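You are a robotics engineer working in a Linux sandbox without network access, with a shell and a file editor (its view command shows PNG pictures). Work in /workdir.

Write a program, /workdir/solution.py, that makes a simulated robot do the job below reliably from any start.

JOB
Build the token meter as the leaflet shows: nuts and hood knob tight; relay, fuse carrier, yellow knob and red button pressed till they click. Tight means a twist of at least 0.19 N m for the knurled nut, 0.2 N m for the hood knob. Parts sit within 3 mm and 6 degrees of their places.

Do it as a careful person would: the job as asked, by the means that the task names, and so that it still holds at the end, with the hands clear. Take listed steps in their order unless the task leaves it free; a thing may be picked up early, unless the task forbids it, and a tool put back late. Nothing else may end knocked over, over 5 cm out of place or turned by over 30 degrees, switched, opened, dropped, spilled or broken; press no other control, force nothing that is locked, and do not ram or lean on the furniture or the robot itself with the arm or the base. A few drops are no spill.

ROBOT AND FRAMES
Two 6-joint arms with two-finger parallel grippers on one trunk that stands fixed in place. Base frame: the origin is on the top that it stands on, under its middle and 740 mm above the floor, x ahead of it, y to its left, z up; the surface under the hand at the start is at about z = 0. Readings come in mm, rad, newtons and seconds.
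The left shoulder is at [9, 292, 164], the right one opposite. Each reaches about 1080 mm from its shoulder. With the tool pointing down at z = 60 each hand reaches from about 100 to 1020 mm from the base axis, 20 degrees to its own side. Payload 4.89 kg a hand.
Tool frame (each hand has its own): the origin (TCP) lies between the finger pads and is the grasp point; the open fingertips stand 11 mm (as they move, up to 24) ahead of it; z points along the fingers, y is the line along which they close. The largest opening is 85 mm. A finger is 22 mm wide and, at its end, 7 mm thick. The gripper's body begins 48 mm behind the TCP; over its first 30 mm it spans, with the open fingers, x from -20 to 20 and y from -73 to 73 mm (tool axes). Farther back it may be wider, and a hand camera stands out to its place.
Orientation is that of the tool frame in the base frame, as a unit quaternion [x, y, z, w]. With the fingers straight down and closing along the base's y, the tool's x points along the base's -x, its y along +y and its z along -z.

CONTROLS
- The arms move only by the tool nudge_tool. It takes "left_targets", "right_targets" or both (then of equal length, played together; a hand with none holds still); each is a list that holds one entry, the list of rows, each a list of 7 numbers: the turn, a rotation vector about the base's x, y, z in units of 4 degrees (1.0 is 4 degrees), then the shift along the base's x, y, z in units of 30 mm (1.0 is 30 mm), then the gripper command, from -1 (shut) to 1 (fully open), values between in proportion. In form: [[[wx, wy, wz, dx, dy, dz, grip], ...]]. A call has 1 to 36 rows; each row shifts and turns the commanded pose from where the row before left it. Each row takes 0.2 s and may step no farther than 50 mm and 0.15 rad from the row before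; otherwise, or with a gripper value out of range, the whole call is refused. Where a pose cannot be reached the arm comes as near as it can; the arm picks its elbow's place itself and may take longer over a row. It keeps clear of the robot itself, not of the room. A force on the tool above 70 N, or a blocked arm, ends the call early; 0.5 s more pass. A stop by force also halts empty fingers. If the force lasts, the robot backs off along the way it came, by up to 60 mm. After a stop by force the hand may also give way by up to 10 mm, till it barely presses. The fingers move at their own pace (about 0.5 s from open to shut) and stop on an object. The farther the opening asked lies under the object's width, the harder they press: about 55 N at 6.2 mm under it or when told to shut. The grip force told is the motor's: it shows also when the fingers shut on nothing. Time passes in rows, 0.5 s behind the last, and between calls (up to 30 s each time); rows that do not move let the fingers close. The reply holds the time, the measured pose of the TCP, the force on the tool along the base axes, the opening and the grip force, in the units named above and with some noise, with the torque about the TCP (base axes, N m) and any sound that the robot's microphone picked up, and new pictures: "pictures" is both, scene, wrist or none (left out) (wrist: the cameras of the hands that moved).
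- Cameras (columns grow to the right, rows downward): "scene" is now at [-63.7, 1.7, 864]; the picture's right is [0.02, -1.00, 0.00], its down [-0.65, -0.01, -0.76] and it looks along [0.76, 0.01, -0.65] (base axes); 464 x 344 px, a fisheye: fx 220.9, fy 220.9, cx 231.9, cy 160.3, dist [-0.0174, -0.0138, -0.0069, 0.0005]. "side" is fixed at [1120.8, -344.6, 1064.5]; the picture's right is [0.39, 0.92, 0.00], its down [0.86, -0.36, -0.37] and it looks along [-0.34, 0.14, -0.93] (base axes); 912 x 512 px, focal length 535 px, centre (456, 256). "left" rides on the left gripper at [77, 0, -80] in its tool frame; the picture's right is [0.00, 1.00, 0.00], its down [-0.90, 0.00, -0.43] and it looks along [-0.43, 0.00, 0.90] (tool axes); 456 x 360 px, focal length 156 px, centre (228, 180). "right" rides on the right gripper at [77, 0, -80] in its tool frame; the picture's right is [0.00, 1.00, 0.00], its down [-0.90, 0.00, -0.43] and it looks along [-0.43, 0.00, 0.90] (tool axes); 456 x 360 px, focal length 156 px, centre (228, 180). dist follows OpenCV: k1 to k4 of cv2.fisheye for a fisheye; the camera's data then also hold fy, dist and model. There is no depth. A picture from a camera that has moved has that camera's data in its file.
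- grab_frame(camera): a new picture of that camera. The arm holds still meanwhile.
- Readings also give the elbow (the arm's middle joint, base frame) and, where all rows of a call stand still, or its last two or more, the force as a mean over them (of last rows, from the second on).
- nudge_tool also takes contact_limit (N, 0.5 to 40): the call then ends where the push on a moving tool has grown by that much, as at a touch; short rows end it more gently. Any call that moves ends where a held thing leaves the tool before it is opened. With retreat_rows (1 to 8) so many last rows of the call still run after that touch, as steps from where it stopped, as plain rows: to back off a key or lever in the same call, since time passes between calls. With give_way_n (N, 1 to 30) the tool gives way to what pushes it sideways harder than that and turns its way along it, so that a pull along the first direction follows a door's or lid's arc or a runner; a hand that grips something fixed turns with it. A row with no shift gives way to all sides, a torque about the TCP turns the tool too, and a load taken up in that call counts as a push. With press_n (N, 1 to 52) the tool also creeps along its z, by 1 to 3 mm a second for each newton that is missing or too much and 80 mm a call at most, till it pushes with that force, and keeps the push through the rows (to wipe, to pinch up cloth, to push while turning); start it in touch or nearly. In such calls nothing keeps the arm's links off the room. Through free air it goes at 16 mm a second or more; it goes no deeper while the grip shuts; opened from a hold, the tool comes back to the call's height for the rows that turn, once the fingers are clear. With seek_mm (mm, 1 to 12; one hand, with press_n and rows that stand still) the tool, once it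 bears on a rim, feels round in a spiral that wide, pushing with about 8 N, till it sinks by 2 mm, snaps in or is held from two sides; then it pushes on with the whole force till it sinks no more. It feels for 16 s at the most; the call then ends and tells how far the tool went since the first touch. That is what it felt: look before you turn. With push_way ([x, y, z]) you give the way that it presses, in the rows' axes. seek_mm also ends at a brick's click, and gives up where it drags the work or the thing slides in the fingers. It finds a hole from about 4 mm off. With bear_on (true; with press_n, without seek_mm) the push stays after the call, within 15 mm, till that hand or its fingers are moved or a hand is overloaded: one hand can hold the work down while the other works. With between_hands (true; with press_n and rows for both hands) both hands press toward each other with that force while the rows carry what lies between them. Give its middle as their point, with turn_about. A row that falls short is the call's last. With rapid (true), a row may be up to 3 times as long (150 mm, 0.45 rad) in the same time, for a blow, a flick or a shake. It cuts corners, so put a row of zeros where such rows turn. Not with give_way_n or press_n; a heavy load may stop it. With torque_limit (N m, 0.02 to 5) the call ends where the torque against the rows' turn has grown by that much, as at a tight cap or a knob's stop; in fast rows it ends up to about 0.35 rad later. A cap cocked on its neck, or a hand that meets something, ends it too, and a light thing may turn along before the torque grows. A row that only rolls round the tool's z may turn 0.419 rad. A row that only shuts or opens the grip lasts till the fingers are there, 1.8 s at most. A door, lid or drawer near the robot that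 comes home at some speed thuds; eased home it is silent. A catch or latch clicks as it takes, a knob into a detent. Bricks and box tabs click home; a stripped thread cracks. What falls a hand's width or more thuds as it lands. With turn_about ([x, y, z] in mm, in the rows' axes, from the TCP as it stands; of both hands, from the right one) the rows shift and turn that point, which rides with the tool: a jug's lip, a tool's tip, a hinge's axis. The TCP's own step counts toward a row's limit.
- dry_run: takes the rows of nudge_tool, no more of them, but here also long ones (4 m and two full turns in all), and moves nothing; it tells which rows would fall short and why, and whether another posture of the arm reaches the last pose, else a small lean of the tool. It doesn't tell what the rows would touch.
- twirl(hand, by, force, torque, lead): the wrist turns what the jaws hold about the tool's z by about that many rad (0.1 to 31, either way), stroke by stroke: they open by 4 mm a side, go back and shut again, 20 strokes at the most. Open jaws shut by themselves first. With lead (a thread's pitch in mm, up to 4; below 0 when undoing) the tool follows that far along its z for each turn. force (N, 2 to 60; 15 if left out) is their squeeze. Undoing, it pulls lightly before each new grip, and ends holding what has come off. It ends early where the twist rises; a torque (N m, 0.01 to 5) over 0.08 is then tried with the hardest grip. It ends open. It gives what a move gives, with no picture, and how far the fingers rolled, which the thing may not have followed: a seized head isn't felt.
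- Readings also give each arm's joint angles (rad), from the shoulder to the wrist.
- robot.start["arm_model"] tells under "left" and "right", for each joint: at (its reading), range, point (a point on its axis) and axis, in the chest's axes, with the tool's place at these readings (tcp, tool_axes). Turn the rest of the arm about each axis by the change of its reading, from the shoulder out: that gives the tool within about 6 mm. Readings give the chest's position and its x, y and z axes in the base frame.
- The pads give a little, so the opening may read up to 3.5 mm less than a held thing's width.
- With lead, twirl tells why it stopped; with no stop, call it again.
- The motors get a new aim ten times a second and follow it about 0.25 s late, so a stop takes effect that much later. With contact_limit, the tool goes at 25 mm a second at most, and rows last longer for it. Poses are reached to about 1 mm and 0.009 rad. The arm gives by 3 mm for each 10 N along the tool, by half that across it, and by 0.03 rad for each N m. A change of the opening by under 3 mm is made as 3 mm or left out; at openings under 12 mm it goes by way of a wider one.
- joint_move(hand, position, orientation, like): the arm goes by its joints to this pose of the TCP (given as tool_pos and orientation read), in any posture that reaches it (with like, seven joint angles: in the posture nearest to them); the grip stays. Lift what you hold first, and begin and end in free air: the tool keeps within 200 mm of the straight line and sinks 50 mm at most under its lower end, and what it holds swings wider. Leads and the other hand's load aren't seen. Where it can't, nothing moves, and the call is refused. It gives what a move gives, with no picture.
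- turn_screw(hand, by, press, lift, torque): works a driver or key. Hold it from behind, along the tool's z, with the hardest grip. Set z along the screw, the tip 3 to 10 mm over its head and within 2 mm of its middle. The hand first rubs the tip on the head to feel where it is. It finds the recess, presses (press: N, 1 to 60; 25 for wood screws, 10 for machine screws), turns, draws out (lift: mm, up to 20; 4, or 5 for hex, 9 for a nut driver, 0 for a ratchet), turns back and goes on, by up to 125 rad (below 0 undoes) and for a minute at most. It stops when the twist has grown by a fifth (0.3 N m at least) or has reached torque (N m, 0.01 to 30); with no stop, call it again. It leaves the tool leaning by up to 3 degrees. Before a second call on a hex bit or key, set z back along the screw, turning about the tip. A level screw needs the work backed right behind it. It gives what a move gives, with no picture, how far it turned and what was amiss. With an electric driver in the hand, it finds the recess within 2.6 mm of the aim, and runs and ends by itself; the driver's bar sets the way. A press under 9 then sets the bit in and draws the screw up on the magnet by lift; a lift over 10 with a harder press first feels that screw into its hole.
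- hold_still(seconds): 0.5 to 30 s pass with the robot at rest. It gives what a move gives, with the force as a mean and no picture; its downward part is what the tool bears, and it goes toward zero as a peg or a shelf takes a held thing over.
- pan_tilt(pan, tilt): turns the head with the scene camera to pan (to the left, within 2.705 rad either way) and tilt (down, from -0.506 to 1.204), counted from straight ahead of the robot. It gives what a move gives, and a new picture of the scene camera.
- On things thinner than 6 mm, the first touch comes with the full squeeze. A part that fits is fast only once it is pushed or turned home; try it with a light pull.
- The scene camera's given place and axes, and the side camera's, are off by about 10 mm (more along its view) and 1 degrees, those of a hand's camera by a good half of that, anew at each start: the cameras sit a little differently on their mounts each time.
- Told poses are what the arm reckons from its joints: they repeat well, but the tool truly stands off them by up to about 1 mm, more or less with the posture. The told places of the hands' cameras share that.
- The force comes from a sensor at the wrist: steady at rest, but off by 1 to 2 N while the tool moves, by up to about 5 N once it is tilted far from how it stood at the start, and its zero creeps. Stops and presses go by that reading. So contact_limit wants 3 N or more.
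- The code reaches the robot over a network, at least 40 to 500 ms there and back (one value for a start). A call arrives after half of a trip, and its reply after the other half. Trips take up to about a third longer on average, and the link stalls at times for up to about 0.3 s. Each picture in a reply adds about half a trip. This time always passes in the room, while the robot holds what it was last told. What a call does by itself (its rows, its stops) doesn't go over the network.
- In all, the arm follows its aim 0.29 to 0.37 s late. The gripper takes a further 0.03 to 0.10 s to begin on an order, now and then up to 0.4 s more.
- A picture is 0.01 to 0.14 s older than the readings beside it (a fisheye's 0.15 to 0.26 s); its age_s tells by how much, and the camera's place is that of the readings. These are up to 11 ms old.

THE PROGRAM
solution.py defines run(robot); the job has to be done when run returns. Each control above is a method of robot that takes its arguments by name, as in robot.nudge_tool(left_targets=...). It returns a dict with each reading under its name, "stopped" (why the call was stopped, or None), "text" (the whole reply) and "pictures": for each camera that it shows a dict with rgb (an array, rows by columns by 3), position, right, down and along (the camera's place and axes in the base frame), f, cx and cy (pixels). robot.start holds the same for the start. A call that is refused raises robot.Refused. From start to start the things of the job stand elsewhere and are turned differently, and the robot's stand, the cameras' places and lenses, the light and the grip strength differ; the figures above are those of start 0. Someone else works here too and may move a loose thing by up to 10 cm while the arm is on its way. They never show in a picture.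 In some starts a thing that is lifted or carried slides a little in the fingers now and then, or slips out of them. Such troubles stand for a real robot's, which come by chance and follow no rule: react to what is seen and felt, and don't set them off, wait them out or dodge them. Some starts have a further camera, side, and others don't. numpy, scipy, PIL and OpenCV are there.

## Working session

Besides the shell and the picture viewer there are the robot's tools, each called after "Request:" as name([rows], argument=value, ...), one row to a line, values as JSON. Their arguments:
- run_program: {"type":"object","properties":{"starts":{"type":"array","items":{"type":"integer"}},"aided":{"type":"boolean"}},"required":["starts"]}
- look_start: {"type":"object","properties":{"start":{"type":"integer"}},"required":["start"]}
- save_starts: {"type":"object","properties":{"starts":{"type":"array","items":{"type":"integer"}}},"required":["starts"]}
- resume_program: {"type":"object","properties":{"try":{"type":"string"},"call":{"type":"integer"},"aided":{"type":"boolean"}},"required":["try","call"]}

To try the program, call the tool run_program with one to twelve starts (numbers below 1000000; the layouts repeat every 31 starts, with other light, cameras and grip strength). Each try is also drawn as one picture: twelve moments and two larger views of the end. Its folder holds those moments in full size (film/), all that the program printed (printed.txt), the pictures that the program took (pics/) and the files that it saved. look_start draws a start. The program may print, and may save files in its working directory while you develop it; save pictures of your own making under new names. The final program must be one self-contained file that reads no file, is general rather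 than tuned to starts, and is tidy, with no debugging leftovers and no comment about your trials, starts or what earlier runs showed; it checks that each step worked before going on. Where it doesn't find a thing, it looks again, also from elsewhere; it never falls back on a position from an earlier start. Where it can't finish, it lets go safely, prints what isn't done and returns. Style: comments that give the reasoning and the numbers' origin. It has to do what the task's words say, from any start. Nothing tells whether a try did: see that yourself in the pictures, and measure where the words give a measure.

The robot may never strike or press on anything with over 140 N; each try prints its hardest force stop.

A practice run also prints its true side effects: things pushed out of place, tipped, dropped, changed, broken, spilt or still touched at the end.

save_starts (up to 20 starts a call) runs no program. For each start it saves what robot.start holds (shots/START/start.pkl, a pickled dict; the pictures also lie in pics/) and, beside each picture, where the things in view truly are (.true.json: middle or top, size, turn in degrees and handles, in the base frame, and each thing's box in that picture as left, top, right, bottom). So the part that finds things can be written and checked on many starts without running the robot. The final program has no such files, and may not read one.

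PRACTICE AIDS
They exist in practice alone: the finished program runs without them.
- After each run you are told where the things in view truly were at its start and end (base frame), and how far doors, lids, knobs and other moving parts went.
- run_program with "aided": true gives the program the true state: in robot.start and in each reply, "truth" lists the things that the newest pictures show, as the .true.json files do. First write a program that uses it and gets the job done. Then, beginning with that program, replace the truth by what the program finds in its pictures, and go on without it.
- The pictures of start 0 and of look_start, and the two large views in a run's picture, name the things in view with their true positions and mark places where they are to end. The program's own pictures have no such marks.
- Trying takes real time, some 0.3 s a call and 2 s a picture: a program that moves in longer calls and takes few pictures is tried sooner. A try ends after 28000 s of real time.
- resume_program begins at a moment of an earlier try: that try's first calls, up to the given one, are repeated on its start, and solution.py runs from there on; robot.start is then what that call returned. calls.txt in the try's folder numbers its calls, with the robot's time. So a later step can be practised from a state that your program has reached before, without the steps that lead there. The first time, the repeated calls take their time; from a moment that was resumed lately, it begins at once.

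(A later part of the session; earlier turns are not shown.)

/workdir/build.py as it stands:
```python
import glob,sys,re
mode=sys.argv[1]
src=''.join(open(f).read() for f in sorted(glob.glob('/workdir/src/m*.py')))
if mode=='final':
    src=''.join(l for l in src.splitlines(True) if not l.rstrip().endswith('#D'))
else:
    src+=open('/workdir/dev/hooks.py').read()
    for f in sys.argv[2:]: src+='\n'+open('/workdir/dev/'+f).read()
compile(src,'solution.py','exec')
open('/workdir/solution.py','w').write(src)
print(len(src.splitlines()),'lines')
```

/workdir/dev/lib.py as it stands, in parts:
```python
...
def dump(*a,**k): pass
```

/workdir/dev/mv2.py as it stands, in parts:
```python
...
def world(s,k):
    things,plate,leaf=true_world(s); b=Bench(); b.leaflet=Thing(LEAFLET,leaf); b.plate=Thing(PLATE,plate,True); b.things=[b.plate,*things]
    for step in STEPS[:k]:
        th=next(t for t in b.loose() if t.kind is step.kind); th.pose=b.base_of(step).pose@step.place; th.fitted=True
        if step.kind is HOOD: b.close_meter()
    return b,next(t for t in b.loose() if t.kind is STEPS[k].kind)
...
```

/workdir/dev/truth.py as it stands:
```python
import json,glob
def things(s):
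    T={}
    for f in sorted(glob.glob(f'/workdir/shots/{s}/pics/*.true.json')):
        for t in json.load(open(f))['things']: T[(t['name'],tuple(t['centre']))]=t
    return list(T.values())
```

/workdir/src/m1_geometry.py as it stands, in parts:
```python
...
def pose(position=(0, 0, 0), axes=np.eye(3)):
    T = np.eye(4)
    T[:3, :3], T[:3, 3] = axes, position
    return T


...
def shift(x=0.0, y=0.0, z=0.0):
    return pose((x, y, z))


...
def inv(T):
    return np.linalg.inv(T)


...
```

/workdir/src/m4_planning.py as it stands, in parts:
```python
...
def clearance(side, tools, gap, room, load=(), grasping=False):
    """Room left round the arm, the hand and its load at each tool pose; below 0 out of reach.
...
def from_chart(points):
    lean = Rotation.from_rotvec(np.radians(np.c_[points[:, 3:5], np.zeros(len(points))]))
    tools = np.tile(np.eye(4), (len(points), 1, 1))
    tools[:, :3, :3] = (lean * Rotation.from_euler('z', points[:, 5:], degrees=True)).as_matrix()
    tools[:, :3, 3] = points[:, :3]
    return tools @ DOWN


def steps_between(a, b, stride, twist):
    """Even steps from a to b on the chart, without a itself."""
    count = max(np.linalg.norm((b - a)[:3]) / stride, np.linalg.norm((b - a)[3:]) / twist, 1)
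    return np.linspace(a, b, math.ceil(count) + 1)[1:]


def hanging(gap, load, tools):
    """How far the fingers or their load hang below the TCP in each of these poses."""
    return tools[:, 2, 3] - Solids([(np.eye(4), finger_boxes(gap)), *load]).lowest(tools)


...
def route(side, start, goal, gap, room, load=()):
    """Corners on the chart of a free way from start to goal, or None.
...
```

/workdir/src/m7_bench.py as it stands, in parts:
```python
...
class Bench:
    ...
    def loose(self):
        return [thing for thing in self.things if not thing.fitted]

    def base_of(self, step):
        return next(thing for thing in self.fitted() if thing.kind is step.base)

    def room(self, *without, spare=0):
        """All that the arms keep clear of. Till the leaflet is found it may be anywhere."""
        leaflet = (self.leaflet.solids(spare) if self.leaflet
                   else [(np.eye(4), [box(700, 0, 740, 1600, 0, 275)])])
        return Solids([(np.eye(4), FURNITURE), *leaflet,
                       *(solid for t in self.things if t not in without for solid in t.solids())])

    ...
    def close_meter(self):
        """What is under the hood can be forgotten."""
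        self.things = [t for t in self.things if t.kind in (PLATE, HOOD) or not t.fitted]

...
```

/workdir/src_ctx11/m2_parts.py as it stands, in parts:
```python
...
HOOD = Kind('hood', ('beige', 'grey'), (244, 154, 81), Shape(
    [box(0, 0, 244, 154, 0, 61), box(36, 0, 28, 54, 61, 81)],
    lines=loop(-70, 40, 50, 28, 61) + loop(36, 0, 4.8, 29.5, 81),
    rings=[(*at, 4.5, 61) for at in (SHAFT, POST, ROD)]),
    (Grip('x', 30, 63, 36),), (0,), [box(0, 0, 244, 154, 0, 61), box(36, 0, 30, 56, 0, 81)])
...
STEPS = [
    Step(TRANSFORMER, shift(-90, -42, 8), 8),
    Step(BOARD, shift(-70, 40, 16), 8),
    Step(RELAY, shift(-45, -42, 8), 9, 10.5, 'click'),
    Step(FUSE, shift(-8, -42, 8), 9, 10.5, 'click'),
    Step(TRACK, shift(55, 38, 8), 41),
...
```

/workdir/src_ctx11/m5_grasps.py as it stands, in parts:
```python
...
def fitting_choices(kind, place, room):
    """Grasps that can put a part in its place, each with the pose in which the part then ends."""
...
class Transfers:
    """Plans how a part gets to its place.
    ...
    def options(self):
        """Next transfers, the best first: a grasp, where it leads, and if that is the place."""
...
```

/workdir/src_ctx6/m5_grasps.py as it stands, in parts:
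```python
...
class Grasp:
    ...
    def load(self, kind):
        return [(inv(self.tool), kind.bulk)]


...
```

```bash
cd /workdir && cat > dev/lw.py <<'E'
from mv2 import *
import pickle
out=[]; NO=[]
def note(*a): NO.append(a)
import lib; lib.note=note
for s in range(int(sys.argv[1]),int(sys.argv[2])):
    b,_=world(s,0)
    for k,step in enumerate(STEPS):
        th=next(t for t in b.loose() if t.kind is step.kind); kind=th.kind
        place=b.base_of(step).pose@step.place
        fits=list(fitting_choices(kind,place,b.room(*b.things)))
        for n in range(5):
            o=next((o for spare in (0,-5) for o in Transfers(th,fits,b.room(th,spare=spare)).options()),None)
            if o is None: print(s,kind.name,'FAIL'); break
            g,end,fin=o; room=b.room(th); load=[(inv(g.tool),kind.bulk)]
            A=shift(z=20)@th.pose@g.tool
            goals=[shift(z=step.entry+z)@end@g.tool for z in range(12,120,8)] if fin else [shift(z=22)@end@g.tool]
            B=next((G for G in goals if clearance(g.side,G,g.width,room,load)[0]>6),goals[0])
            NO.clear(); t0=time.process_time(); r=route(g.side,A,B,g.width,room,load); dt=time.process_time()-t0
            if r is None: print(s,kind.name,'NOROUTE')
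            else:
                pts=np.vstack([steps_between(p,q,5,2) for p,q in zip(r,r[1:])]); T=from_chart(pts); foot=T[:,2,3]-hanging(g.width,load,T)
                ds=np.r_[0,np.linalg.norm(np.diff(pts[:,:3],axis=0),axis=1)]
                out.append(dict(s=s,kind=kind.name,fin=fin,dt=dt,no=list(NO),L=ds.sum(),high=ds[foot>35].sum(),hh=ds[foot>60].sum(),D=math.dist(A[:2,3],B[:2,3]),pts=pts,foot=foot,clear=clearance(g.side,T,g.width,room,load),room=(room.centres,room.axes,room.halves),rows=sum(len(steps_between(p,q,25,6)) for p,q in zip(r,r[1:]))))
            th.pose=end
            if fin: break
        th.pose=place; th.fitted=True
        if kind is HOOD: b.close_meter()
pickle.dump(out,open(f'/tmp/lw_{sys.argv[1]}.pkl','wb'))
E
cat > dev/lw2.py <<'E'
import pickle,glob,numpy as np
O=[o for f in glob.glob('/tmp/lw_*.pkl') for o in pickle.load(open(f,'rb'))]
for k in dict.fromkeys(o['kind'] for o in O):
  for fin in (True,False):
    X=[o for o in O if o['kind']==k and o['fin']==fin]
    if X: print(f"{k:13} {fin!s:5} n{len(X):3} nolow {sum(bool(o['no']) for o in X):2} (notfree {sum(o['no'][0][1] for o in X if o['no'])}, short {sum(o['D']<=30 for o in X)}) dt {np.mean([o['dt'] for o in X]):.1f}/{max(o['dt'] for o in X):.1f} D {np.mean([o['D'] for o in X]):.0f} L {np.mean([o['L'] for o in X]):.0f} >35: {np.mean([o['high'] for o in X]):.0f} >60: {np.mean([o['hh'] for o in X]):.0f} rows {np.mean([o['rows'] for o in X]):.0f}")
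E
cd dev; export OMP_NUM_THREADS=1 OPENBLAS_NUM_THREADS=1; rm -f /tmp/lw_*.pkl; time (python3 lw.py 0 5 & python3 lw.py 5 10; wait); python3 lw2.py
```

```text
transformer   True  n 10 nolow  0 (notfree 0, short 0) dt 0.4/0.7 D 243 L 295 >35: 80 >60: 0 rows 26
transformer   False n  1 nolow  0 (notfree 0, short 0) dt 0.1/0.1 D 31 L 32 >35: 0 >60: 0 rows 10
timer board   True  n 10 nolow  0 (notfree 0, short 0) dt 0.5/0.7 D 222 L 255 >35: 157 >60: 0 rows 25
timer board   False n  1 nolow  0 (notfree 0, short 0) dt 0.2/0.2 D 133 L 134 >35: 0 >60: 0 rows 30
relay         True  n 10 nolow  0 (notfree 0, short 0) dt 0.3/0.3 D 118 L 198 >35: 12 >60: 0 rows 20
relay         False n 17 nolow  4 (notfree 0, short 4) dt 0.2/0.4 D 89 L 105 >35: 1 >60: 0 rows 29
fuse carrier  True  n 10 nolow  0 (notfree 0, short 0) dt 0.3/0.4 D 157 L 246 >35: 28 >60: 0 rows 19
fuse carrier  False n 17 nolow  4 (notfree 0, short 4) dt 0.2/0.6 D 103 L 132 >35: 22 >60: 0 rows 28
token track   True  n 10 nolow  0 (notfree 0, short 0) dt 0.7/1.0 D 274 L 453 >35: 191 >60: 96 rows 35
token track   False n  4 nolow  0 (notfree 0, short 0) dt 0.5/0.9 D 228 L 292 >35: 78 >60: 0 rows 24
magnet        True  n 10 nolow  0 (notfree 0, short 0) dt 0.4/0.5 D 163 L 282 >35: 18 >60: 0 rows 32
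magnet        False n  7 nolow  0 (notfree 0, short 0) dt 0.3/0.6 D 162 L 182 >35: 23 >60: 0 rows 20
gauge rail    True  n 10 nolow  0 (notfree 0, short 0) dt 0.4/0.9 D 181 L 262 >35: 112 >60: 0 rows 32
gauge rail    False n  4 nolow  0 (notfree 0, short 0) dt 0.5/0.8 D 235 L 286 >35: 107 >60: 16 rows 22
track cover   True  n 10 nolow  0 (notfree 0, short 0) dt 0.5/0.7 D 185 L 314 >35: 207 >60: 118 rows 30
track cover   False n  9 nolow  1 (notfree 0, short 0) dt 0.5/1.0 D 181 L 225 >35: 106 >60: 56 rows 23
knurled nut   True  n 20 nolow  0 (notfree 0, short 0) dt 0.4/0.6 D 131 L 194 >35: 110 >60: 61 rows 24
knurled nut   False n 15 nolow  0 (notfree 0, short 0) dt 0.4/0.8 D 216 L 274 >35: 26 >60: 18 rows 26
cash cup      True  n 10 nolow  0 (notfree 0, short 0) dt 0.7/1.0 D 410 L 499 >35: 134 >60: 0 rows 44
cash cup      False n  1 nolow  0 (notfree 0, short 0) dt 0.3/0.3 D 125 L 132 >35: 0 >60: 0 rows 14
hood          True  n 10 nolow  0 (notfree 0, short 0) dt 0.9/1.2 D 265 L 353 >35: 315 >60: 273 rows 41
hood          False n  6 nolow  1 (notfree 1, short 0) dt 0.3/0.4 D 127 L 139 >35: 24 >60: 0 rows 31
hood knob     True  n 10 nolow  0 (notfree 0, short 0) dt 0.4/0.4 D 213 L 443 >35: 222 >60: 180 rows 31
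hood knob     False n  8 nolow  0 (notfree 0, short 0) dt 0.1/0.2 D 163 L 178 >35: 0 >60: 0 rows 32
red button    True  n 10 nolow  0 (notfree 0, short 0) dt 0.2/0.3 D 92 L 159 >35: 131 >60: 104 rows 16
red button    False n 10 nolow  1 (notfree 1, short 0) dt 0.2/0.3 D 216 L 251 >35: 42 >60: 25 rows 30
yellow knob   True  n 10 nolow  0 (notfree 0, short 0) dt 0.3/0.5 D 203 L 293 >35: 153 >60: 125 rows 32
yellow knob   False n  2 nolow  0 (notfree 0, short 0) dt 0.1/0.1 D 81 L 84 >35: 0 >60: 0 rows 18
real	1m19.860s
user	2m27.667s
sys	0m1.686s
```

```bash
cd /workdir && cat > dev/lw3.py <<'E'
import pickle,glob,numpy as np,cv2,sys,itertools
O=[o for f in sorted(glob.glob('/tmp/lw_*.pkl')) for o in pickle.load(open(f,'rb'))]
X=[o for o in O if o['kind'] in sys.argv[1].split(',') and (o['fin'] or 'all' in sys.argv)][:12]
ims=[]
for o in X:
    im=np.full((260,480,3),255,np.uint8); P=lambda x,y:(int((400-y)*0.4),int((1060-x)*0.4))
    for c,a,h in zip(*o['room']):
        cs=np.array([c+a@(h*s) for s in itertools.product((-1,1),repeat=3)]); top=cs[:,2].max()
        cv2.polylines(im,[cv2.convexHull(np.array([P(*p[:2]) for p in cs]))],True,(int(max(0,200-top*2)),)*3,1)
    for p,f in zip(o['pts'],o['foot']): cv2.circle(im,P(*p[:2]),1,(0,160,0) if f<25 else (255,120,0) if f<45 else (0,160,255) if f<70 else (0,0,255),-1)
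    cv2.putText(im,f"{o['s']} {o['kind']} max {o['foot'].max():.0f} minclear {o['clear'][8:-8].min() if len(o['clear'])>17 else 0:.0f}",(4,250),0,0.45,(0,0,0)); ims.append(im)
while len(ims)%3: ims.append(im*0)
cv2.imwrite('/tmp/m.png',np.vstack([np.hstack(ims[i:i+3]) for i in range(0,len(ims),3)]))
E
python3 dev/lw3.py "magnet,hood knob,yellow knob"
```

```text
(no output)
```

View /tmp/m.png

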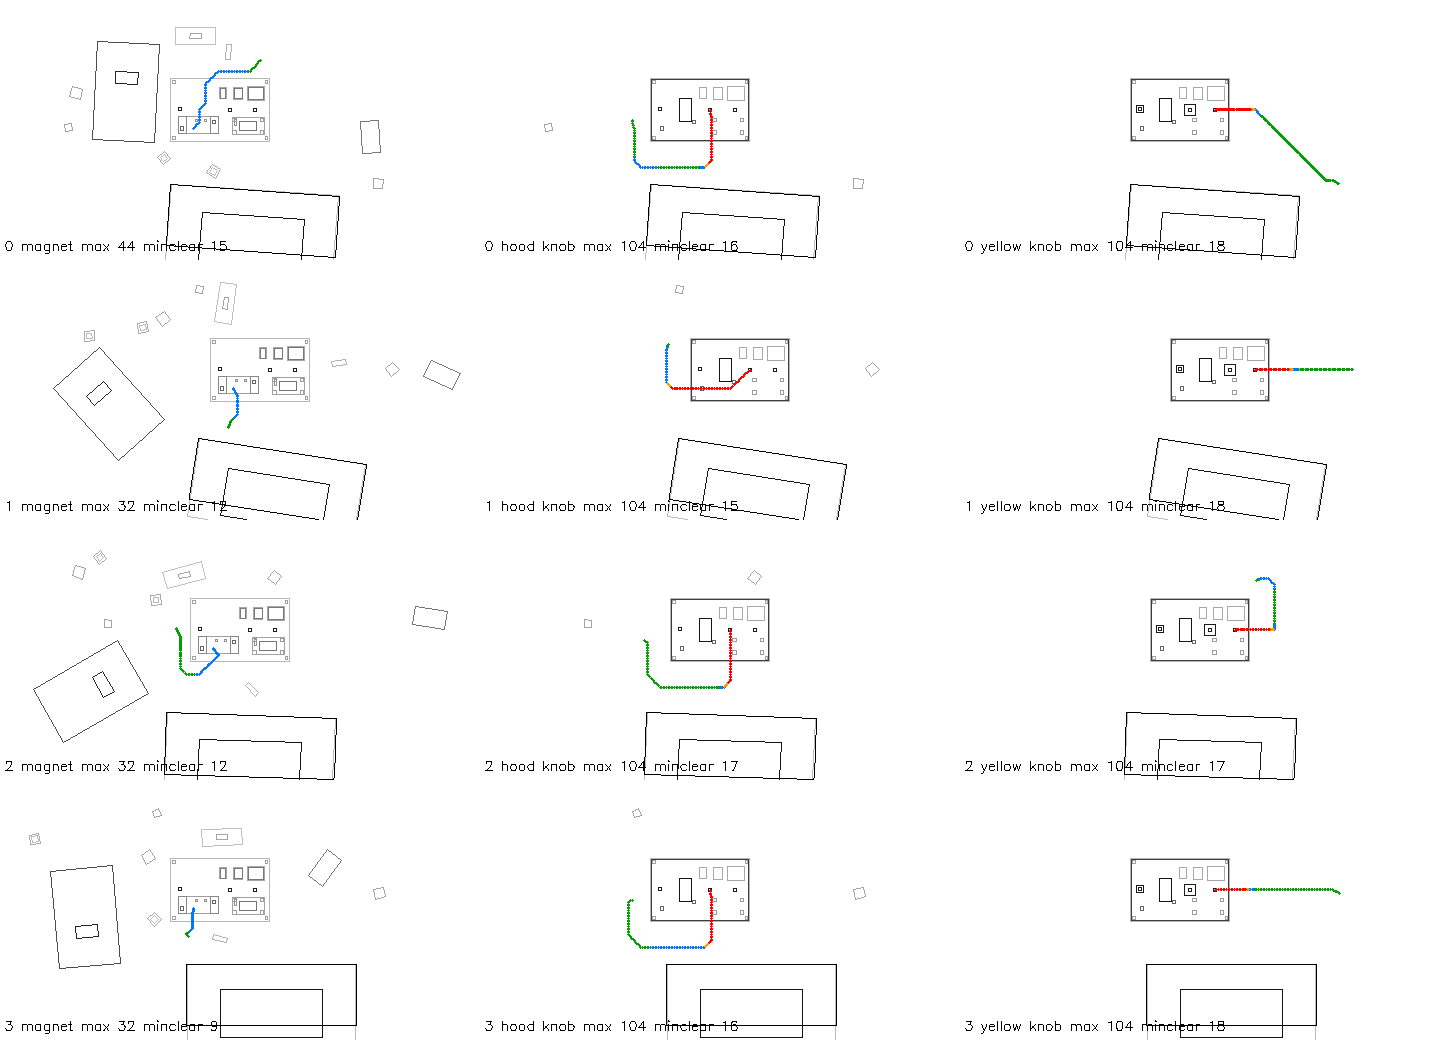

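```bash
cd /workdir && python3 build.py dev && awk 'length>100 && !/#D$/' src/*.py
```

```text
2217 lines
```

Request:
run_program(starts=[137,143,135,133,144,145,146,147,148,149,150,151])

```text
start 137: the program ran to its end; ended at 2749 s after 926 calls; force stops 0; side effects: none; picture: runs/027_start137/film.png
truly, at the start (base frame, mm): timer board middle [746.0, -414.0, 13.0], turned -10.0 degrees; transformer middle [950.0, -342.0, 16.0], turned -121.0 degrees; token track middle [942.0, -206.0, 12.0], turned -134.0 degrees; gauge rail middle [1012.0, -325.0, 6.0], turned 96.0 degrees; round magnet middle [665.0, -244.0, 9.0], turned -65.0 degrees; track cover middle [919.0, -49.0, 9.0], turned 101.0 degrees; cash cup middle [793.0, -337.0, 20.0], turned 178.0 degrees; meter hood middle [634.0, 226.0, 41.0], turned 144.0 degrees; relay middle [674.0, -499.0, 10.0], turned -139.0 degrees; fuse carrier middle [885.0, -412.0, 6.0], turned -122.0 degrees; knurled nut middle [879.0, 154.0, 8.0], turned 166.0 degrees; knurled nut middle [997.0, -36.0, 8.0], turned 52.0 degrees; hood knob middle [777.0, 27.0, 9.0], turned 115.0 degrees; minutes knob middle [667.0, -100.0, 9.0], turned -167.0 degrees; return button middle [950.0, 222.0, 9.0], turned 62.0 degrees; meter leaflet middle [517.0, -178.0, 133.0], turned 96.0 degrees
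truly, at the end (base frame, mm): timer board middle [745.0, -220.0, 29.0], turned 91.0 degrees; transformer middle [826.0, -240.0, 24.0], turned 90.0 degrees; token track middle [746.0, -95.0, 20.0], turned 90.0 degrees; gauge rail middle [758.0, -102.0, 25.0], turned 91.0 degrees; round magnet middle [737.0, -84.0, 22.0], turned -18.0 degrees; track cover middle [746.0, -95.0, 41.0], turned 91.0 degrees; cash cup middle [827.0, -89.0, 28.0], turned -90.0 degrees; meter hood middle [785.0, -150.0, 49.0], turned 90.0 degrees; relay middle [827.0, -195.0, 25.0], turned 90.0 degrees; fuse carrier middle [827.0, -158.0, 23.0], turned 90.0 degrees; knurled nut middle [755.0, -135.0, 43.0], turned -165.0 degrees; knurled nut middle [738.0, -55.0, 43.0], turned 123.0 degrees; hood knob middle [785.0, -175.0, 78.0], turned -152.0 degrees; minutes knob middle [785.0, -238.0, 80.0], turned -74.0 degrees; return button middle [787.0, -50.0, 80.0], turned 133.0 degrees
relay: the relay does not click
knurled nut: the part slipped out of the left hand
cash cup: the cash cup has slid in the fingers
The token meter is built.

start 143: the program ran to its end; ended at 2120 s after 770 calls; force stops 0; side effects: none; picture: runs/027_start143/film.png
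truly, at the start (base frame, mm): timer board middle [975.0, -432.0, 13.0], turned 164.0 degrees; transformer middle [978.0, -320.0, 16.0], turned 38.0 degrees; token track middle [806.0, -453.0, 12.0], turned 125.0 degrees; gauge rail middle [901.0, -498.0, 6.0], turned 100.0 degrees; round magnet middle [816.0, -590.0, 9.0], turned 125.0 degrees; track cover middle [944.0, -188.0, 9.0], turned -24.0 degrees; cash cup middle [612.0, -514.0, 20.0], turned -87.0 degrees; meter hood middle [727.0, 154.0, 41.0], turned -14.0 degrees; relay middle [724.0, -579.0, 10.0], turned -46.0 degrees; fuse carrier middle [678.0, -488.0, 6.0], turned 36.0 degrees; knurled nut middle [723.0, -53.0, 8.0], turned -166.0 degrees; knurled nut middle [616.0, -193.0, 8.0], turned 5.0 degrees; hood knob middle [782.0, -69.0, 9.0], turned 171.0 degrees; minutes knob middle [660.0, -301.0, 9.0], turned 55.0 degrees; return button middle [941.0, -64.0, 9.0], turned 67.0 degrees; meter leaflet middle [473.0, -241.0, 133.0], turned 92.0 degrees
truly, at the end (base frame, mm): timer board middle [746.0, -321.0, 29.0], turned 90.0 degrees; transformer middle [827.0, -340.0, 24.0], turned -90.0 degrees; token track middle [748.0, -196.0, 20.0], turned 90.0 degrees; gauge rail middle [760.0, -204.0, 25.0], turned 90.0 degrees; round magnet middle [739.0, -184.0, 22.0], turned -160.0 degrees; track cover middle [747.0, -196.0, 41.0], turned -89.0 degrees; cash cup middle [826.0, -188.0, 28.0], turned -89.0 degrees; meter hood middle [785.0, -251.0, 49.0], turned 90.0 degrees; relay middle [827.0, -295.0, 24.0], turned -90.0 degrees; fuse carrier middle [827.0, -258.0, 23.0], turned 90.0 degrees; knurled nut middle [739.0, -155.0, 43.0], turned -85.0 degrees; knurled nut middle [755.0, -235.0, 43.0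], turned 83.0 degrees; hood knob middle [785.0, -275.0, 78.0], turned -131.0 degrees; minutes knob middle [785.0, -338.0, 80.0], turned 134.0 degrees; return button middle [788.0, -150.0, 80.0], turned 138.0 degrees; meter leaflet middle [473.0, -241.0, 133.0], turned 92.0 degrees
fuse carrier: the fuse carrier does not click
The token meter is built.

start 135: the program ran to its end; ended at 2664 s after 894 calls; force stops 0; side effects: none; picture: runs/027_start135/film.png
truly, at the start (base frame, mm): timer board middle [736.0, -360.0, 13.0], turned 56.0 degrees; transformer middle [961.0, -523.0, 16.0], turned -175.0 degrees; token track middle [849.0, -368.0, 12.0], turned -95.0 degrees; gauge rail middle [921.0, -375.0, 6.0], turned -153.0 degrees; round magnet middle [974.0, -425.0, 9.0], turned -22.0 degrees; track cover middle [938.0, -102.0, 9.0], turned -73.0 degrees; cash cup middle [843.0, -488.0, 20.0], turned 19.0 degrees; meter hood middle [661.0, 172.0, 41.0], turned 175.0 degrees; relay middle [975.0, -367.0, 10.0], turned 84.0 degrees; fuse carrier middle [957.0, -285.0, 6.0], turned -154.0 degrees; knurled nut middle [905.0, -246.0, 8.0], turned -163.0 degrees; knurled nut middle [746.0, 21.0, 8.0], turned -42.0 degrees; hood knob middle [881.0, 289.0, 9.0], turned 166.0 degrees; minutes knob middle [729.0, -562.0, 9.0], turned -4.0 degrees; return button middle [959.0, -8.0, 9.0], turned -162.0 degrees; meter leaflet middle [571.0, -222.0, 133.0], turned 93.0 degrees
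truly, at the end (base frame, mm): timer board middle [745.0, -220.0, 29.0], turned 90.0 degrees; transformer middle [827.0, -241.0, 24.0], turned 90.0 degrees; token track middle [747.0, -96.0, 20.0], turned 90.0 degrees; gauge rail middle [759.0, -102.0, 25.0], turned -90.0 degrees; round magnet middle [738.0, -83.0, 22.0], turned 55.0 degrees; track cover middle [747.0, -95.0, 41.0], turned 90.0 degrees; cash cup middle [826.0, -88.0, 28.0], turned -90.0 degrees; meter hood middle [785.0, -150.0, 49.0], turned 90.0 degrees; relay middle [827.0, -195.0, 24.0], turned 91.0 degrees; fuse carrier middle [827.0, -158.0, 23.0], turned 91.0 degrees; knurled nut middle [739.0, -56.0, 43.0], turned -77.0 degrees; knurled nut middle [755.0, -136.0, 43.0], turned 40.0 degrees; hood knob middle [785.0, -175.0, 78.0], turned -123.0 degrees; minutes knob middle [785.0, -238.0, 80.0], turned 103.0 degrees; return button middle [788.0, -50.0, 80.0], turned -61.0 degrees
timer board: the part slipped out of the right hand
fuse carrier: the fuse carrier does not click
token track: the part slipped out of the right hand
track cover: the track cover has slid in the fingers
The token meter is built.

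start 133: the program ran to its end; ended at 3017 s after 1075 calls; force stops 0; side effects: none; picture: runs/027_start133/film.png
truly, at the start (base frame, mm): timer board middle [689.0, -338.0, 13.0], turned 168.0 degrees; transformer middle [644.0, -512.0, 16.0], turned 161.0 degrees; token track middle [853.0, -354.0, 12.0], turned -99.0 degrees; gauge rail middle [676.0, -431.0, 6.0], turned 132.0 degrees; round magnet middle [879.0, 90.0, 9.0], turned -70.0 degrees; track cover middle [910.0, -111.0, 9.0], turned 84.0 degrees; cash cup middle [743.0, -430.0, 20.0], turned -105.0 degrees; meter hood middle [632.0, 224.0, 41.0], turned -61.0 degrees; relay middle [912.0, -250.0, 10.0], turned 78.0 degrees; fuse carrier middle [800.0, -545.0, 6.0], turned 94.0 degrees; knurled nut middle [656.0, -186.0, 8.0], turned 46.0 degrees; knurled nut middle [952.0, 263.0, 8.0], turned -95.0 degrees; hood knob middle [807.0, 89.0, 9.0], turned -80.0 degrees; minutes knob middle [941.0, -404.0, 9.0], turned -152.0 degrees; return button middle [893.0, -24.0, 9.0], turned 171.0 degrees; meter leaflet middle [515.0, -234.0, 133.0], turned 88.0 degrees
truly, at the end (base frame, mm): timer board middle [744.0, -221.0, 29.0], turned 90.0 degrees; transformer middle [826.0, -240.0, 24.0], turned -90.0 degrees; token track middle [745.0, -94.0, 20.0], turned 90.0 degrees; gauge rail middle [757.0, -101.0, 25.0], turned 90.0 degrees; round magnet middle [736.0, -82.0, 22.0], turned 66.0 degrees; track cover middle [745.0, -96.0, 41.0], turned -90.0 degrees; cash cup middle [826.0, -88.0, 28.0], turned -89.0 degrees; meter hood middle [783.0, -150.0, 49.0], turned 90.0 degrees; relay middle [826.0, -195.0, 24.0], turned -89.0 degrees; fuse carrier middle [826.0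, -158.0, 24.0], turned 90.0 degrees; knurled nut middle [754.0, -135.0, 43.0], turned 87.0 degrees; knurled nut middle [738.0, -55.0, 43.0], turned -28.0 degrees; hood knob middle [784.0, -175.0, 78.0], turned -9.0 degrees; minutes knob middle [784.0, -238.0, 80.0], turned -52.0 degrees; return button middle [787.0, -50.0, 80.0], turned -103.0 degrees
relay: the fingers closed to 14.4 mm on the relay
relay: the relay does not click
fuse carrier: the fuse carrier does not click
token track: the part slipped out of the right hand
magnet: the part slipped out of the right hand
The token meter is built.

start 144: the program ran to its end; ended at 3048 s after 1068 calls; force stops 0; side effects: none; picture: runs/027_start144/film.png
truly, at the start (base frame, mm): timer board middle [740.0, -403.0, 13.0], turned -152.0 degrees; transformer middle [799.0, -477.0, 16.0], turned 178.0 degrees; token track middle [848.0, -387.0, 12.0], turned 73.0 degrees; gauge rail middle [974.0, -381.0, 6.0], turned 108.0 degrees; round magnet middle [945.0, 55.0, 9.0], turned -146.0 degrees; track cover middle [961.0, -40.0, 9.0], turned -47.0 degrees; cash cup middle [949.0, -565.0, 20.0], turned -70.0 degrees; meter hood middle [652.0, 223.0, 41.0], turned 9.0 degrees; relay middle [703.0, -505.0, 10.0], turned -85.0 degrees; fuse carrier middle [571.0, -431.0, 6.0], turned -26.0 degrees; knurled nut middle [967.0, -194.0, 8.0], turned -57.0 degrees; knurled nut middle [953.0, 299.0, 8.0], turned -38.0 degrees; hood knob middle [783.0, 27.0, 9.0], turned 168.0 degrees; minutes knob middle [948.0, -330.0, 9.0], turned -83.0 degrees; return button middle [863.0, 90.0, 9.0], turned -16.0 degrees; meter leaflet middle [525.0, -171.0, 133.0], turned 100.0 degrees
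truly, at the end (base frame, mm): timer board middle [745.0, -220.0, 29.0], turned 90.0 degrees; transformer middle [827.0, -240.0, 24.0], turned 90.0 degrees; token track middle [748.0, -95.0, 20.0], turned 90.0 degrees; gauge rail middle [760.0, -101.0, 25.0], turned -90.0 degrees; round magnet middle [739.0, -83.0, 22.0], turned -71.0 degrees; track cover middle [747.0, -94.0, 41.0], turned -90.0 degrees; cash cup middle [828.0, -88.0, 28.0], turned -89.0 degrees; meter hood middle [785.0, -149.0, 49.0], turned 90.0 degrees; relay middle [827.0, -195.0, 24.0], turned -90.0 degrees; fuse carrier middle [827.0, -158.0, 25.0], turned 90.0 degrees; knurled nut middle [739.0, -54.0, 43.0], turned 19.0 degrees; knurled nut middle [755.0, -135.0, 43.0], turned 32.0 degrees; hood knob middle [785.0, -175.0, 78.0], turned -98.0 degrees; minutes knob middle [785.0, -238.0, 80.0], turned 19.0 degrees; return button middle [789.0, -50.0, 80.0], turned 77.0 degrees
timer board: the part slipped out of the right hand
relay: the relay has slid in the fingers
relay: the relay has slid in the fingers
relay: the relay does not click
token track: the token track has slid in the fingers
gauge rail: the part slipped out of the right hand
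The token meter is built.

start 145: the program ran to its end; ended at 2064 s after 757 calls; force stops 0; side effects: none; picture: runs/027_start145/film.png
truly, at the start (base frame, mm): timer board middle [958.0, -477.0, 13.0], turned -102.0 degrees; transformer middle [910.0, -387.0, 16.0], turned -107.0 degrees; token track middle [794.0, -497.0, 12.0], turned -153.0 degrees; gauge rail middle [912.0, -275.0, 6.0], turned -57.0 degrees; round magnet middle [888.0, -620.0, 9.0], turned 151.0 degrees; track cover middle [907.0, -149.0, 9.0], turned 91.0 degrees; cash cup middle [677.0, -676.0, 20.0], turned 1.0 degrees; meter hood middle [697.0, 143.0, 41.0], turned 63.0 degrees; relay middle [802.0, -588.0, 10.0], turned -162.0 degrees; fuse carrier middle [649.0, -310.0, 6.0], turned 75.0 degrees; knurled nut middle [924.0, 43.0, 8.0], turned 104.0 degrees; knurled nut middle [863.0, 93.0, 8.0], turned 33.0 degrees; hood knob middle [955.0, 108.0, 9.0], turned 53.0 degrees; minutes knob middle [648.0, -590.0, 9.0], turned 93.0 degrees; return button middle [853.0, -69.0, 9.0], turned 60.0 degrees; meter leaflet middle [489.0, -269.0, 133.0], turned 83.0 degrees
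truly, at the end (base frame, mm): timer board middle [744.0, -319.0, 29.0], turned 90.0 degrees; transformer middle [826.0, -340.0, 24.0], turned -90.0 degrees; token track middle [746.0, -195.0, 20.0], turned 91.0 degrees; gauge rail middle [758.0, -202.0, 25.0], turned -89.0 degrees; round magnet middle [737.0, -183.0, 22.0], turned -127.0 degrees; track cover middle [746.0, -194.0, 41.0], turned 91.0 degrees; cash cup middle [826.0, -187.0, 28.0], turned 91.0 degrees; meter hood middle [784.0, -249.0, 49.0], turned 90.0 degrees; relay middle [826.0, -294.0, 24.0], turned 90.0 degrees; fuse carrier middle [826.0, -257.0, 23.0], turned 90.0 degrees; knurled nut middle [754.0, -235.0, 43.0], turned -178.0 degrees; knurled nut middle [738.0, -155.0, 43.0], turned 132.0 degrees; hood knob middle [784.0, -275.0, 78.0], turned 154.0 degrees; minutes knob middle [784.0, -338.0, 80.0], turned -178.0 degrees; return button middle [787.0, -150.0, 80.0], turned 151.0 degrees; meter leaflet middle [489.0, -269.0, 133.0], turned 83.0 degrees
transformer: the fingers closed to 24.1 mm on the transformer
The token meter is built.

start 146: the program ran to its end; ended at 3356 s after 1095 calls; force stops 0; side effects: none; picture: runs/027_start146/film.png
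truly, at the start (base frame, mm): timer board middle [704.0, -581.0, 13.0], turned -82.0 degrees; transformer middle [774.0, -431.0, 16.0], turned 118.0 degrees; token track middle [943.0, -480.0, 12.0], turned -135.0 degrees; gauge rail middle [703.0, -443.0, 6.0], turned -34.0 degrees; round magnet middle [664.0, -321.0, 9.0], turned 97.0 degrees; track cover middle [930.0, -56.0, 9.0], turned 94.0 degrees; cash cup middle [933.0, -367.0, 20.0], turned 0.0 degrees; meter hood middle [712.0, 273.0, 41.0], turned -6.0 degrees; relay middle [802.0, -343.0, 10.0], turned -67.0 degrees; fuse carrier middle [641.0, -374.0, 6.0], turned -79.0 degrees; knurled nut middle [871.0, 12.0, 8.0], turned 15.0 degrees; knurled nut middle [917.0, 232.0, 8.0], turned -20.0 degrees; hood knob middle [924.0, -176.0, 9.0], turned -29.0 degrees; minutes knob middle [989.0, -216.0, 9.0], turned -135.0 degrees; return button middle [902.0, 123.0, 9.0], turned -14.0 degrees; meter leaflet middle [480.0, -232.0, 133.0], turned 83.0 degrees
truly, at the end (base frame, mm): timer board middle [743.0, -219.0, 29.0], turned 90.0 degrees; transformer middle [825.0, -239.0, 24.0], turned -90.0 degrees; token track middle [744.0, -94.0, 20.0], turned 90.0 degrees; gauge rail middle [756.0, -101.0, 25.0], turned -89.0 degrees; track cover middle [745.0, -94.0, 41.0], turned 90.0 degrees; cash cup middle [825.0, -88.0, 28.0], turned 90.0 degrees; meter hood middle [783.0, -149.0, 49.0], turned 90.0 degrees; relay middle [825.0, -194.0, 24.0], turned 91.0 degrees; fuse carrier middle [825.0, -157.0, 23.0], turned 90.0 degrees; knurled nut middle [753.0, -134.0, 43.0], turned 103.0 degrees; knurled nut middle [737.0, -54.0, 43.0], turned 85.0 degrees; hood knob middle [783.0, -174.0, 78.0], turned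 52.0 degrees; minutes knob middle [783.0, -237.0, 80.0], turned -44.0 degrees; return button middle [786.0, -49.0, 80.0], turned 73.0 degrees
relay: the relay does not click
relay: the part slipped out of the right hand
token track: the token track has slid in the fingers
token track: the part slipped out of the right hand
knurled nut: the part slipped out of the left hand
hood: the hood has slid in the fingers
The token meter is built.

start 147: the program ran to its end; ended at 2430 s after 865 calls; force stops 0; side effects: none; picture: runs/027_start147/film.png
truly, at the start (base frame, mm): timer board middle [924.0, -445.0, 13.0], turned 106.0 degrees; transformer middle [770.0, -613.0, 16.0], turned -91.0 degrees; token track middle [613.0, -549.0, 12.0], turned 26.0 degrees; gauge rail middle [768.0, -469.0, 6.0], turned -13.0 degrees; round magnet middle [827.0, -405.0, 9.0], turned -178.0 degrees; track cover middle [921.0, -174.0, 9.0], turned 89.0 degrees; cash cup middle [909.0, -545.0, 20.0], turned 2.0 degrees; meter hood middle [780.0, 73.0, 41.0], turned -3.0 degrees; relay middle [885.0, -698.0, 10.0], turned 136.0 degrees; fuse carrier middle [659.0, -474.0, 6.0], turned 9.0 degrees; knurled nut middle [893.0, -57.0, 8.0], turned -15.0 degrees; knurled nut middle [958.0, 35.0, 8.0], turned 5.0 degrees; hood knob middle [635.0, -58.0, 9.0], turned -153.0 degrees; minutes knob middle [954.0, -317.0, 9.0], turned -148.0 degrees; return button middle [867.0, 210.0, 9.0], turned -28.0 degrees; meter leaflet middle [465.0, -267.0, 133.0], turned 93.0 degrees
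truly, at the end (base frame, mm): timer board middle [745.0, -321.0, 29.0], turned 90.0 degrees; transformer middle [827.0, -341.0, 24.0], turned -90.0 degrees; token track middle [747.0, -196.0, 20.0], turned 90.0 degrees; gauge rail middle [758.0, -203.0, 25.0], turned 91.0 degrees; round magnet middle [738.0, -184.0, 22.0], turned -87.0 degrees; track cover middle [746.0, -197.0, 41.0], turned 90.0 degrees; cash cup middle [826.0, -189.0, 28.0], turned -90.0 degrees; meter hood middle [784.0, -251.0, 49.0], turned 90.0 degrees; relay middle [827.0, -296.0, 24.0], turned 91.0 degrees; fuse carrier middle [827.0, -259.0, 23.0], turned 91.0 degrees; knurled nut middle [755.0, -236.0, 43.0], turned 58.0 degrees; knurled nut middle [738.0, -156.0, 43.0], turned 67.0 degrees; hood knob middle [785.0, -276.0, 78.0], turned -51.0 degrees; minutes knob middle [785.0, -339.0, 80.0], turned -45.0 degrees; return button middle [787.0, -151.0, 80.0], turned 57.0 degrees; meter leaflet middle [465.0, -267.0, 133.0], turned 93.0 degrees
transformer: the transformer has slid in the fingers
gauge rail: the gauge rail has slid in the fingers
The token meter is built.

start 148: the program ran to its end; ended at 4846 s after 1437 calls; force stops 1, the hardest at 70 N; side effects: none; picture: runs/027_start148/film.png
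truly, at the start (base frame, mm): timer board middle [712.0, -533.0, 13.0], turned -86.0 degrees; transformer middle [653.0, -357.0, 16.0], turned -13.0 degrees; token track middle [896.0, -468.0, 12.0], turned -25.0 degrees; gauge rail middle [935.0, -385.0, 6.0], turned 70.0 degrees; round magnet middle [678.0, -203.0, 9.0], turned -77.0 degrees; track cover middle [937.0, -290.0, 9.0], turned 179.0 degrees; cash cup middle [938.0, -599.0, 20.0], turned 97.0 degrees; meter hood middle [744.0, 96.0, 41.0], turned 87.0 degrees; relay middle [828.0, -611.0, 10.0], turned -134.0 degrees; fuse carrier middle [747.0, -450.0, 6.0], turned 1.0 degrees; knurled nut middle [901.0, -224.0, 8.0], turned 107.0 degrees; knurled nut middle [882.0, 63.0, 8.0], turned -91.0 degrees; hood knob middle [937.0, 161.0, 9.0], turned -172.0 degrees; minutes knob middle [592.0, -592.0, 9.0], turned 155.0 degrees; return button middle [904.0, -164.0, 9.0], turned 23.0 degrees; meter leaflet middle [512.0, -254.0, 133.0], turned 91.0 degrees
truly, at the end (base frame, mm): timer board middle [746.0, -320.0, 29.0], turned 90.0 degrees; transformer middle [828.0, -340.0, 24.0], turned 90.0 degrees; token track middle [748.0, -195.0, 20.0], turned 90.0 degrees; gauge rail middle [761.0, -202.0, 25.0], turned 91.0 degrees; round magnet middle [740.0, -184.0, 22.0], turned 20.0 degrees; track cover middle [748.0, -194.0, 41.0], turned -90.0 degrees; cash cup middle [828.0, -188.0, 28.0], turned 90.0 degrees; meter hood middle [786.0, -249.0, 49.0], turned 90.0 degrees; relay middle [828.0, -295.0, 24.0], turned 90.0 degrees; fuse carrier middle [828.0, -258.0, 23.0], turned 90.0 degrees; knurled nut middle [740.0, -155.0, 43.0], turned -170.0 degrees; knurled nut middle [756.0, -235.0, 43.0],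 turned 2.0 degrees; hood knob middle [786.0, -275.0, 78.0], turned 95.0 degrees; minutes knob middle [786.0, -338.0, 80.0], turned -105.0 degrees; return button middle [789.0, -150.0, 80.0], turned 119.0 degrees; meter leaflet middle [512.0, -254.0, 133.0], turned 91.0 degrees
transformer: the fingers closed to 24.0 mm on the transformer
relay: the relay does not click
fuse carrier: stopped in row 10 (right hand): the force on the tool passed its limit at 70 N (the readings are from after the stop); the commanded pose is now the measured one
fuse carrier: the fuse carrier does not click
token track: the part slipped out of the right hand
token track: the part slipped out of the right hand
token track: the token track has slid in the fingers
hood knob: the part slipped out of the right hand
hood knob: the hood knob was not found
hood knob: the hood knob was not found
hood knob: the hood knob was not found
The token meter is built.

start 149: the program ran to its end; ended at 2339 s after 710 calls; force stops 0; side effects: none; picture: runs/027_start149/film.png
truly, at the start (base frame, mm): timer board middle [643.0, -484.0, 13.0], turned -18.0 degrees; transformer middle [595.0, -576.0, 16.0], turned 2.0 degrees; token track middle [875.0, -428.0, 12.0], turned 163.0 degrees; gauge rail middle [929.0, -317.0, 6.0], turned -74.0 degrees; round magnet middle [908.0, -268.0, 9.0], turned 165.0 degrees; track cover middle [956.0, -111.0, 9.0], turned 92.0 degrees; cash cup middle [887.0, -579.0, 20.0], turned -25.0 degrees; meter hood middle [811.0, 132.0, 41.0], turned -54.0 degrees; relay middle [768.0, -435.0, 10.0], turned 134.0 degrees; fuse carrier middle [674.0, -349.0, 6.0], turned 107.0 degrees; knurled nut middle [989.0, 50.0, 8.0], turned -79.0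 degrees; knurled nut middle [979.0, -212.0, 8.0], turned -127.0 degrees; hood knob middle [813.0, -73.0, 9.0], turned -61.0 degrees; minutes knob middle [682.0, -562.0, 9.0], turned -142.0 degrees; return button middle [873.0, -95.0, 9.0], turned -54.0 degrees
truly, at the end (base frame, mm): timer board middle [746.0, -320.0, 29.0], turned 89.0 degrees; transformer middle [827.0, -340.0, 24.0], turned -90.0 degrees; token track middle [748.0, -195.0, 20.0], turned 90.0 degrees; gauge rail middle [777.0, -190.0, 14.0], turned 93.0 degrees; round magnet middle [740.0, -182.0, 22.0], turned -57.0 degrees; track cover middle [956.0, -111.0, 9.0], turned 92.0 degrees; cash cup middle [887.0, -579.0, 20.0], turned -25.0 degrees; meter hood middle [811.0, 132.0, 41.0], turned -54.0 degrees; relay middle [828.0, -295.0, 24.0], turned 90.0 degrees; fuse carrier middle [828.0, -258.0, 23.0], turned 90.0 degrees; knurled nut middle [989.0, 50.0, 8.0], turned -79.0 degrees; knurled nut middle [979.0, -212.0, 8.0], turned -127.0 degrees; hood knob middle [813.0, -73.0, 9.0], turned -61.0 degrees; minutes knob middle [682.0, -562.0, 9.0], turned -142.0 degrees; return button middle [873.0, -95.0, 9.0], turned -54.0 degrees
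fuse carrier: the fuse carrier does not click
fuse carrier: the part slipped out of the right hand
magnet: the magnet does not go into its seat
gauge rail: the part slipped out of the right hand
gauge rail: the part slipped out of the right hand
gauge rail: no hand can bring the gauge rail to its place
gauge rail: no hand can bring the gauge rail to its place
gauge rail: no hand can bring the gauge rail to its place
gauge rail: no hand can bring the gauge rail to its place
gauge rail: no hand can bring the gauge rail to its place
gauge rail: no hand can bring the gauge rail to its place
gauge rail: no hand can bring the gauge rail to its place
Stopped: the gauge rail could not be fitted. Not fitted: gauge rail, track cover, knurled nut, knurled nut, cash cup, hood, hood knob, red button, yellow knob

start 150: the program ran to its end; ended at 2184 s after 802 calls; force stops 0; side effects: none; picture: runs/027_start150/film.png
truly, at the start (base frame, mm): timer board middle [865.0, -609.0, 13.0], turned -82.0 degrees; transformer middle [664.0, -492.0, 16.0], turned 47.0 degrees; token track middle [925.0, -201.0, 12.0], turned -93.0 degrees; gauge rail middle [664.0, -240.0, 6.0], turned -156.0 degrees; round magnet middle [948.0, -75.0, 9.0], turned 155.0 degrees; track cover middle [845.0, -454.0, 9.0], turned -98.0 degrees; cash cup middle [951.0, -601.0, 20.0], turned -116.0 degrees; meter hood middle [640.0, 136.0, 41.0], turned -95.0 degrees; relay middle [640.0, -388.0, 10.0], turned -165.0 degrees; fuse carrier middle [750.0, -492.0, 6.0], turned -102.0 degrees; knurled nut middle [976.0, -347.0, 8.0], turned 140.0 degrees; knurled nut middle [861.0, 5.0, 8.0], turned -68.0 degrees; hood knob middle [844.0, 131.0, 9.0], turned 135.0 degrees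; minutes knob middle [993.0, -186.0, 9.0], turned -174.0 degrees; return button middle [920.0, 142.0, 9.0], turned -35.0 degrees; meter leaflet middle [484.0, -240.0, 133.0], turned 94.0 degrees
truly, at the end (base frame, mm): timer board middle [745.0, -320.0, 29.0], turned 90.0 degrees; transformer middle [827.0, -340.0, 24.0], turned -90.0 degrees; token track middle [747.0, -195.0, 20.0], turned 90.0 degrees; gauge rail middle [759.0, -201.0, 25.0], turned -90.0 degrees; round magnet middle [738.0, -183.0, 22.0], turned -127.0 degrees; track cover middle [747.0, -195.0, 41.0], turned -90.0 degrees; cash cup middle [827.0, -189.0, 28.0], turned -90.0 degrees; meter hood middle [785.0, -250.0, 49.0], turned 90.0 degrees; relay middle [827.0, -295.0, 24.0], turned 90.0 degrees; fuse carrier middle [827.0, -258.0, 23.0], turned -90.0 degrees; knurled nut middle [739.0, -155.0, 43.0], turned -151.0 degrees; knurled nut middle [755.0, -235.0, 43.0], turned 23.0 degrees; hood knob middle [785.0, -275.0, 78.0], turned -121.0 degrees; minutes knob middle [785.0, -338.0, 80.0], turned -68.0 degrees; return button middle [788.0, -150.0, 80.0], turned 68.0 degrees; meter leaflet middle [484.0, -240.0, 133.0], turned 94.0 degrees
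fuse carrier: the fuse carrier does not click
The token meter is built.

start 151: the program ran to its end; ended at 3119 s after 1027 calls; force stops 0; side effects: none; picture: runs/027_start151/film.png
truly, at the start (base frame, mm): timer board middle [786.0, -482.0, 13.0], turned 171.0 degrees; transformer middle [957.0, -494.0, 16.0], turned -44.0 degrees; token track middle [634.0, -648.0, 12.0], turned 132.0 degrees; gauge rail middle [901.0, -395.0, 6.0], turned -104.0 degrees; round magnet middle [936.0, -76.0, 9.0], turned -164.0 degrees; track cover middle [927.0, -176.0, 9.0], turned 84.0 degrees; cash cup middle [954.0, -408.0, 20.0], turned -82.0 degrees; meter hood middle [677.0, 150.0, 41.0], turned 168.0 degrees; relay middle [652.0, -409.0, 10.0], turned 91.0 degrees; fuse carrier middle [843.0, -626.0, 6.0], turned 136.0 degrees; knurled nut middle [976.0, 34.0, 8.0], turned -16.0 degrees; knurled nut middle [849.0, -89.0, 8.0], turned -170.0 degrees; hood knob middle [870.0, 199.0, 9.0], turned -166.0 degrees; minutes knob middle [867.0, -512.0, 9.0], turned 115.0 degrees; return button middle [1006.0, 172.0, 9.0], turned 166.0 degrees; meter leaflet middle [498.0, -262.0, 133.0], turned 89.0 degrees
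truly, at the end (base frame, mm): timer board middle [745.0, -319.0, 29.0], turned 90.0 degrees; transformer middle [827.0, -339.0, 24.0], turned 90.0 degrees; token track middle [747.0, -194.0, 20.0], turned 90.0 degrees; gauge rail middle [760.0, -201.0, 25.0], turned -90.0 degrees; round magnet middle [739.0, -182.0, 22.0], turned -67.0 degrees; track cover middle [747.0, -195.0, 41.0], turned 90.0 degrees; cash cup middle [828.0, -188.0, 28.0], turned -90.0 degrees; meter hood middle [785.0, -249.0, 49.0], turned 90.0 degrees; relay middle [827.0, -295.0, 24.0], turned 90.0 degrees; fuse carrier middle [827.0, -257.0, 23.0], turned 90.0 degrees; knurled nut middle [739.0, -155.0, 43.0], turned 36.0 degrees; knurled nut middle [755.0, -235.0, 43.0], turned -85.0 degrees; hood knob middle [785.0, -275.0, 78.0], turned -157.0 degrees; minutes knob middle [785.0, -338.0, 80.0], turned -161.0 degrees; return button middle [788.0, -150.0, 80.0], turned -46.0 degrees; meter leaflet middle [498.0, -262.0, 133.0], turned 89.0 degrees
relay: the fingers closed to 14.4 mm on the relay
relay: the part slipped out of the right hand
relay: the relay does not click
token track: the token track has slid in the fingers
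knurled nut: the part slipped out of the left hand
hood knob: the hood knob has slid in the fingers
red button: the red button has slid in the fingers
The token meter is built.
```

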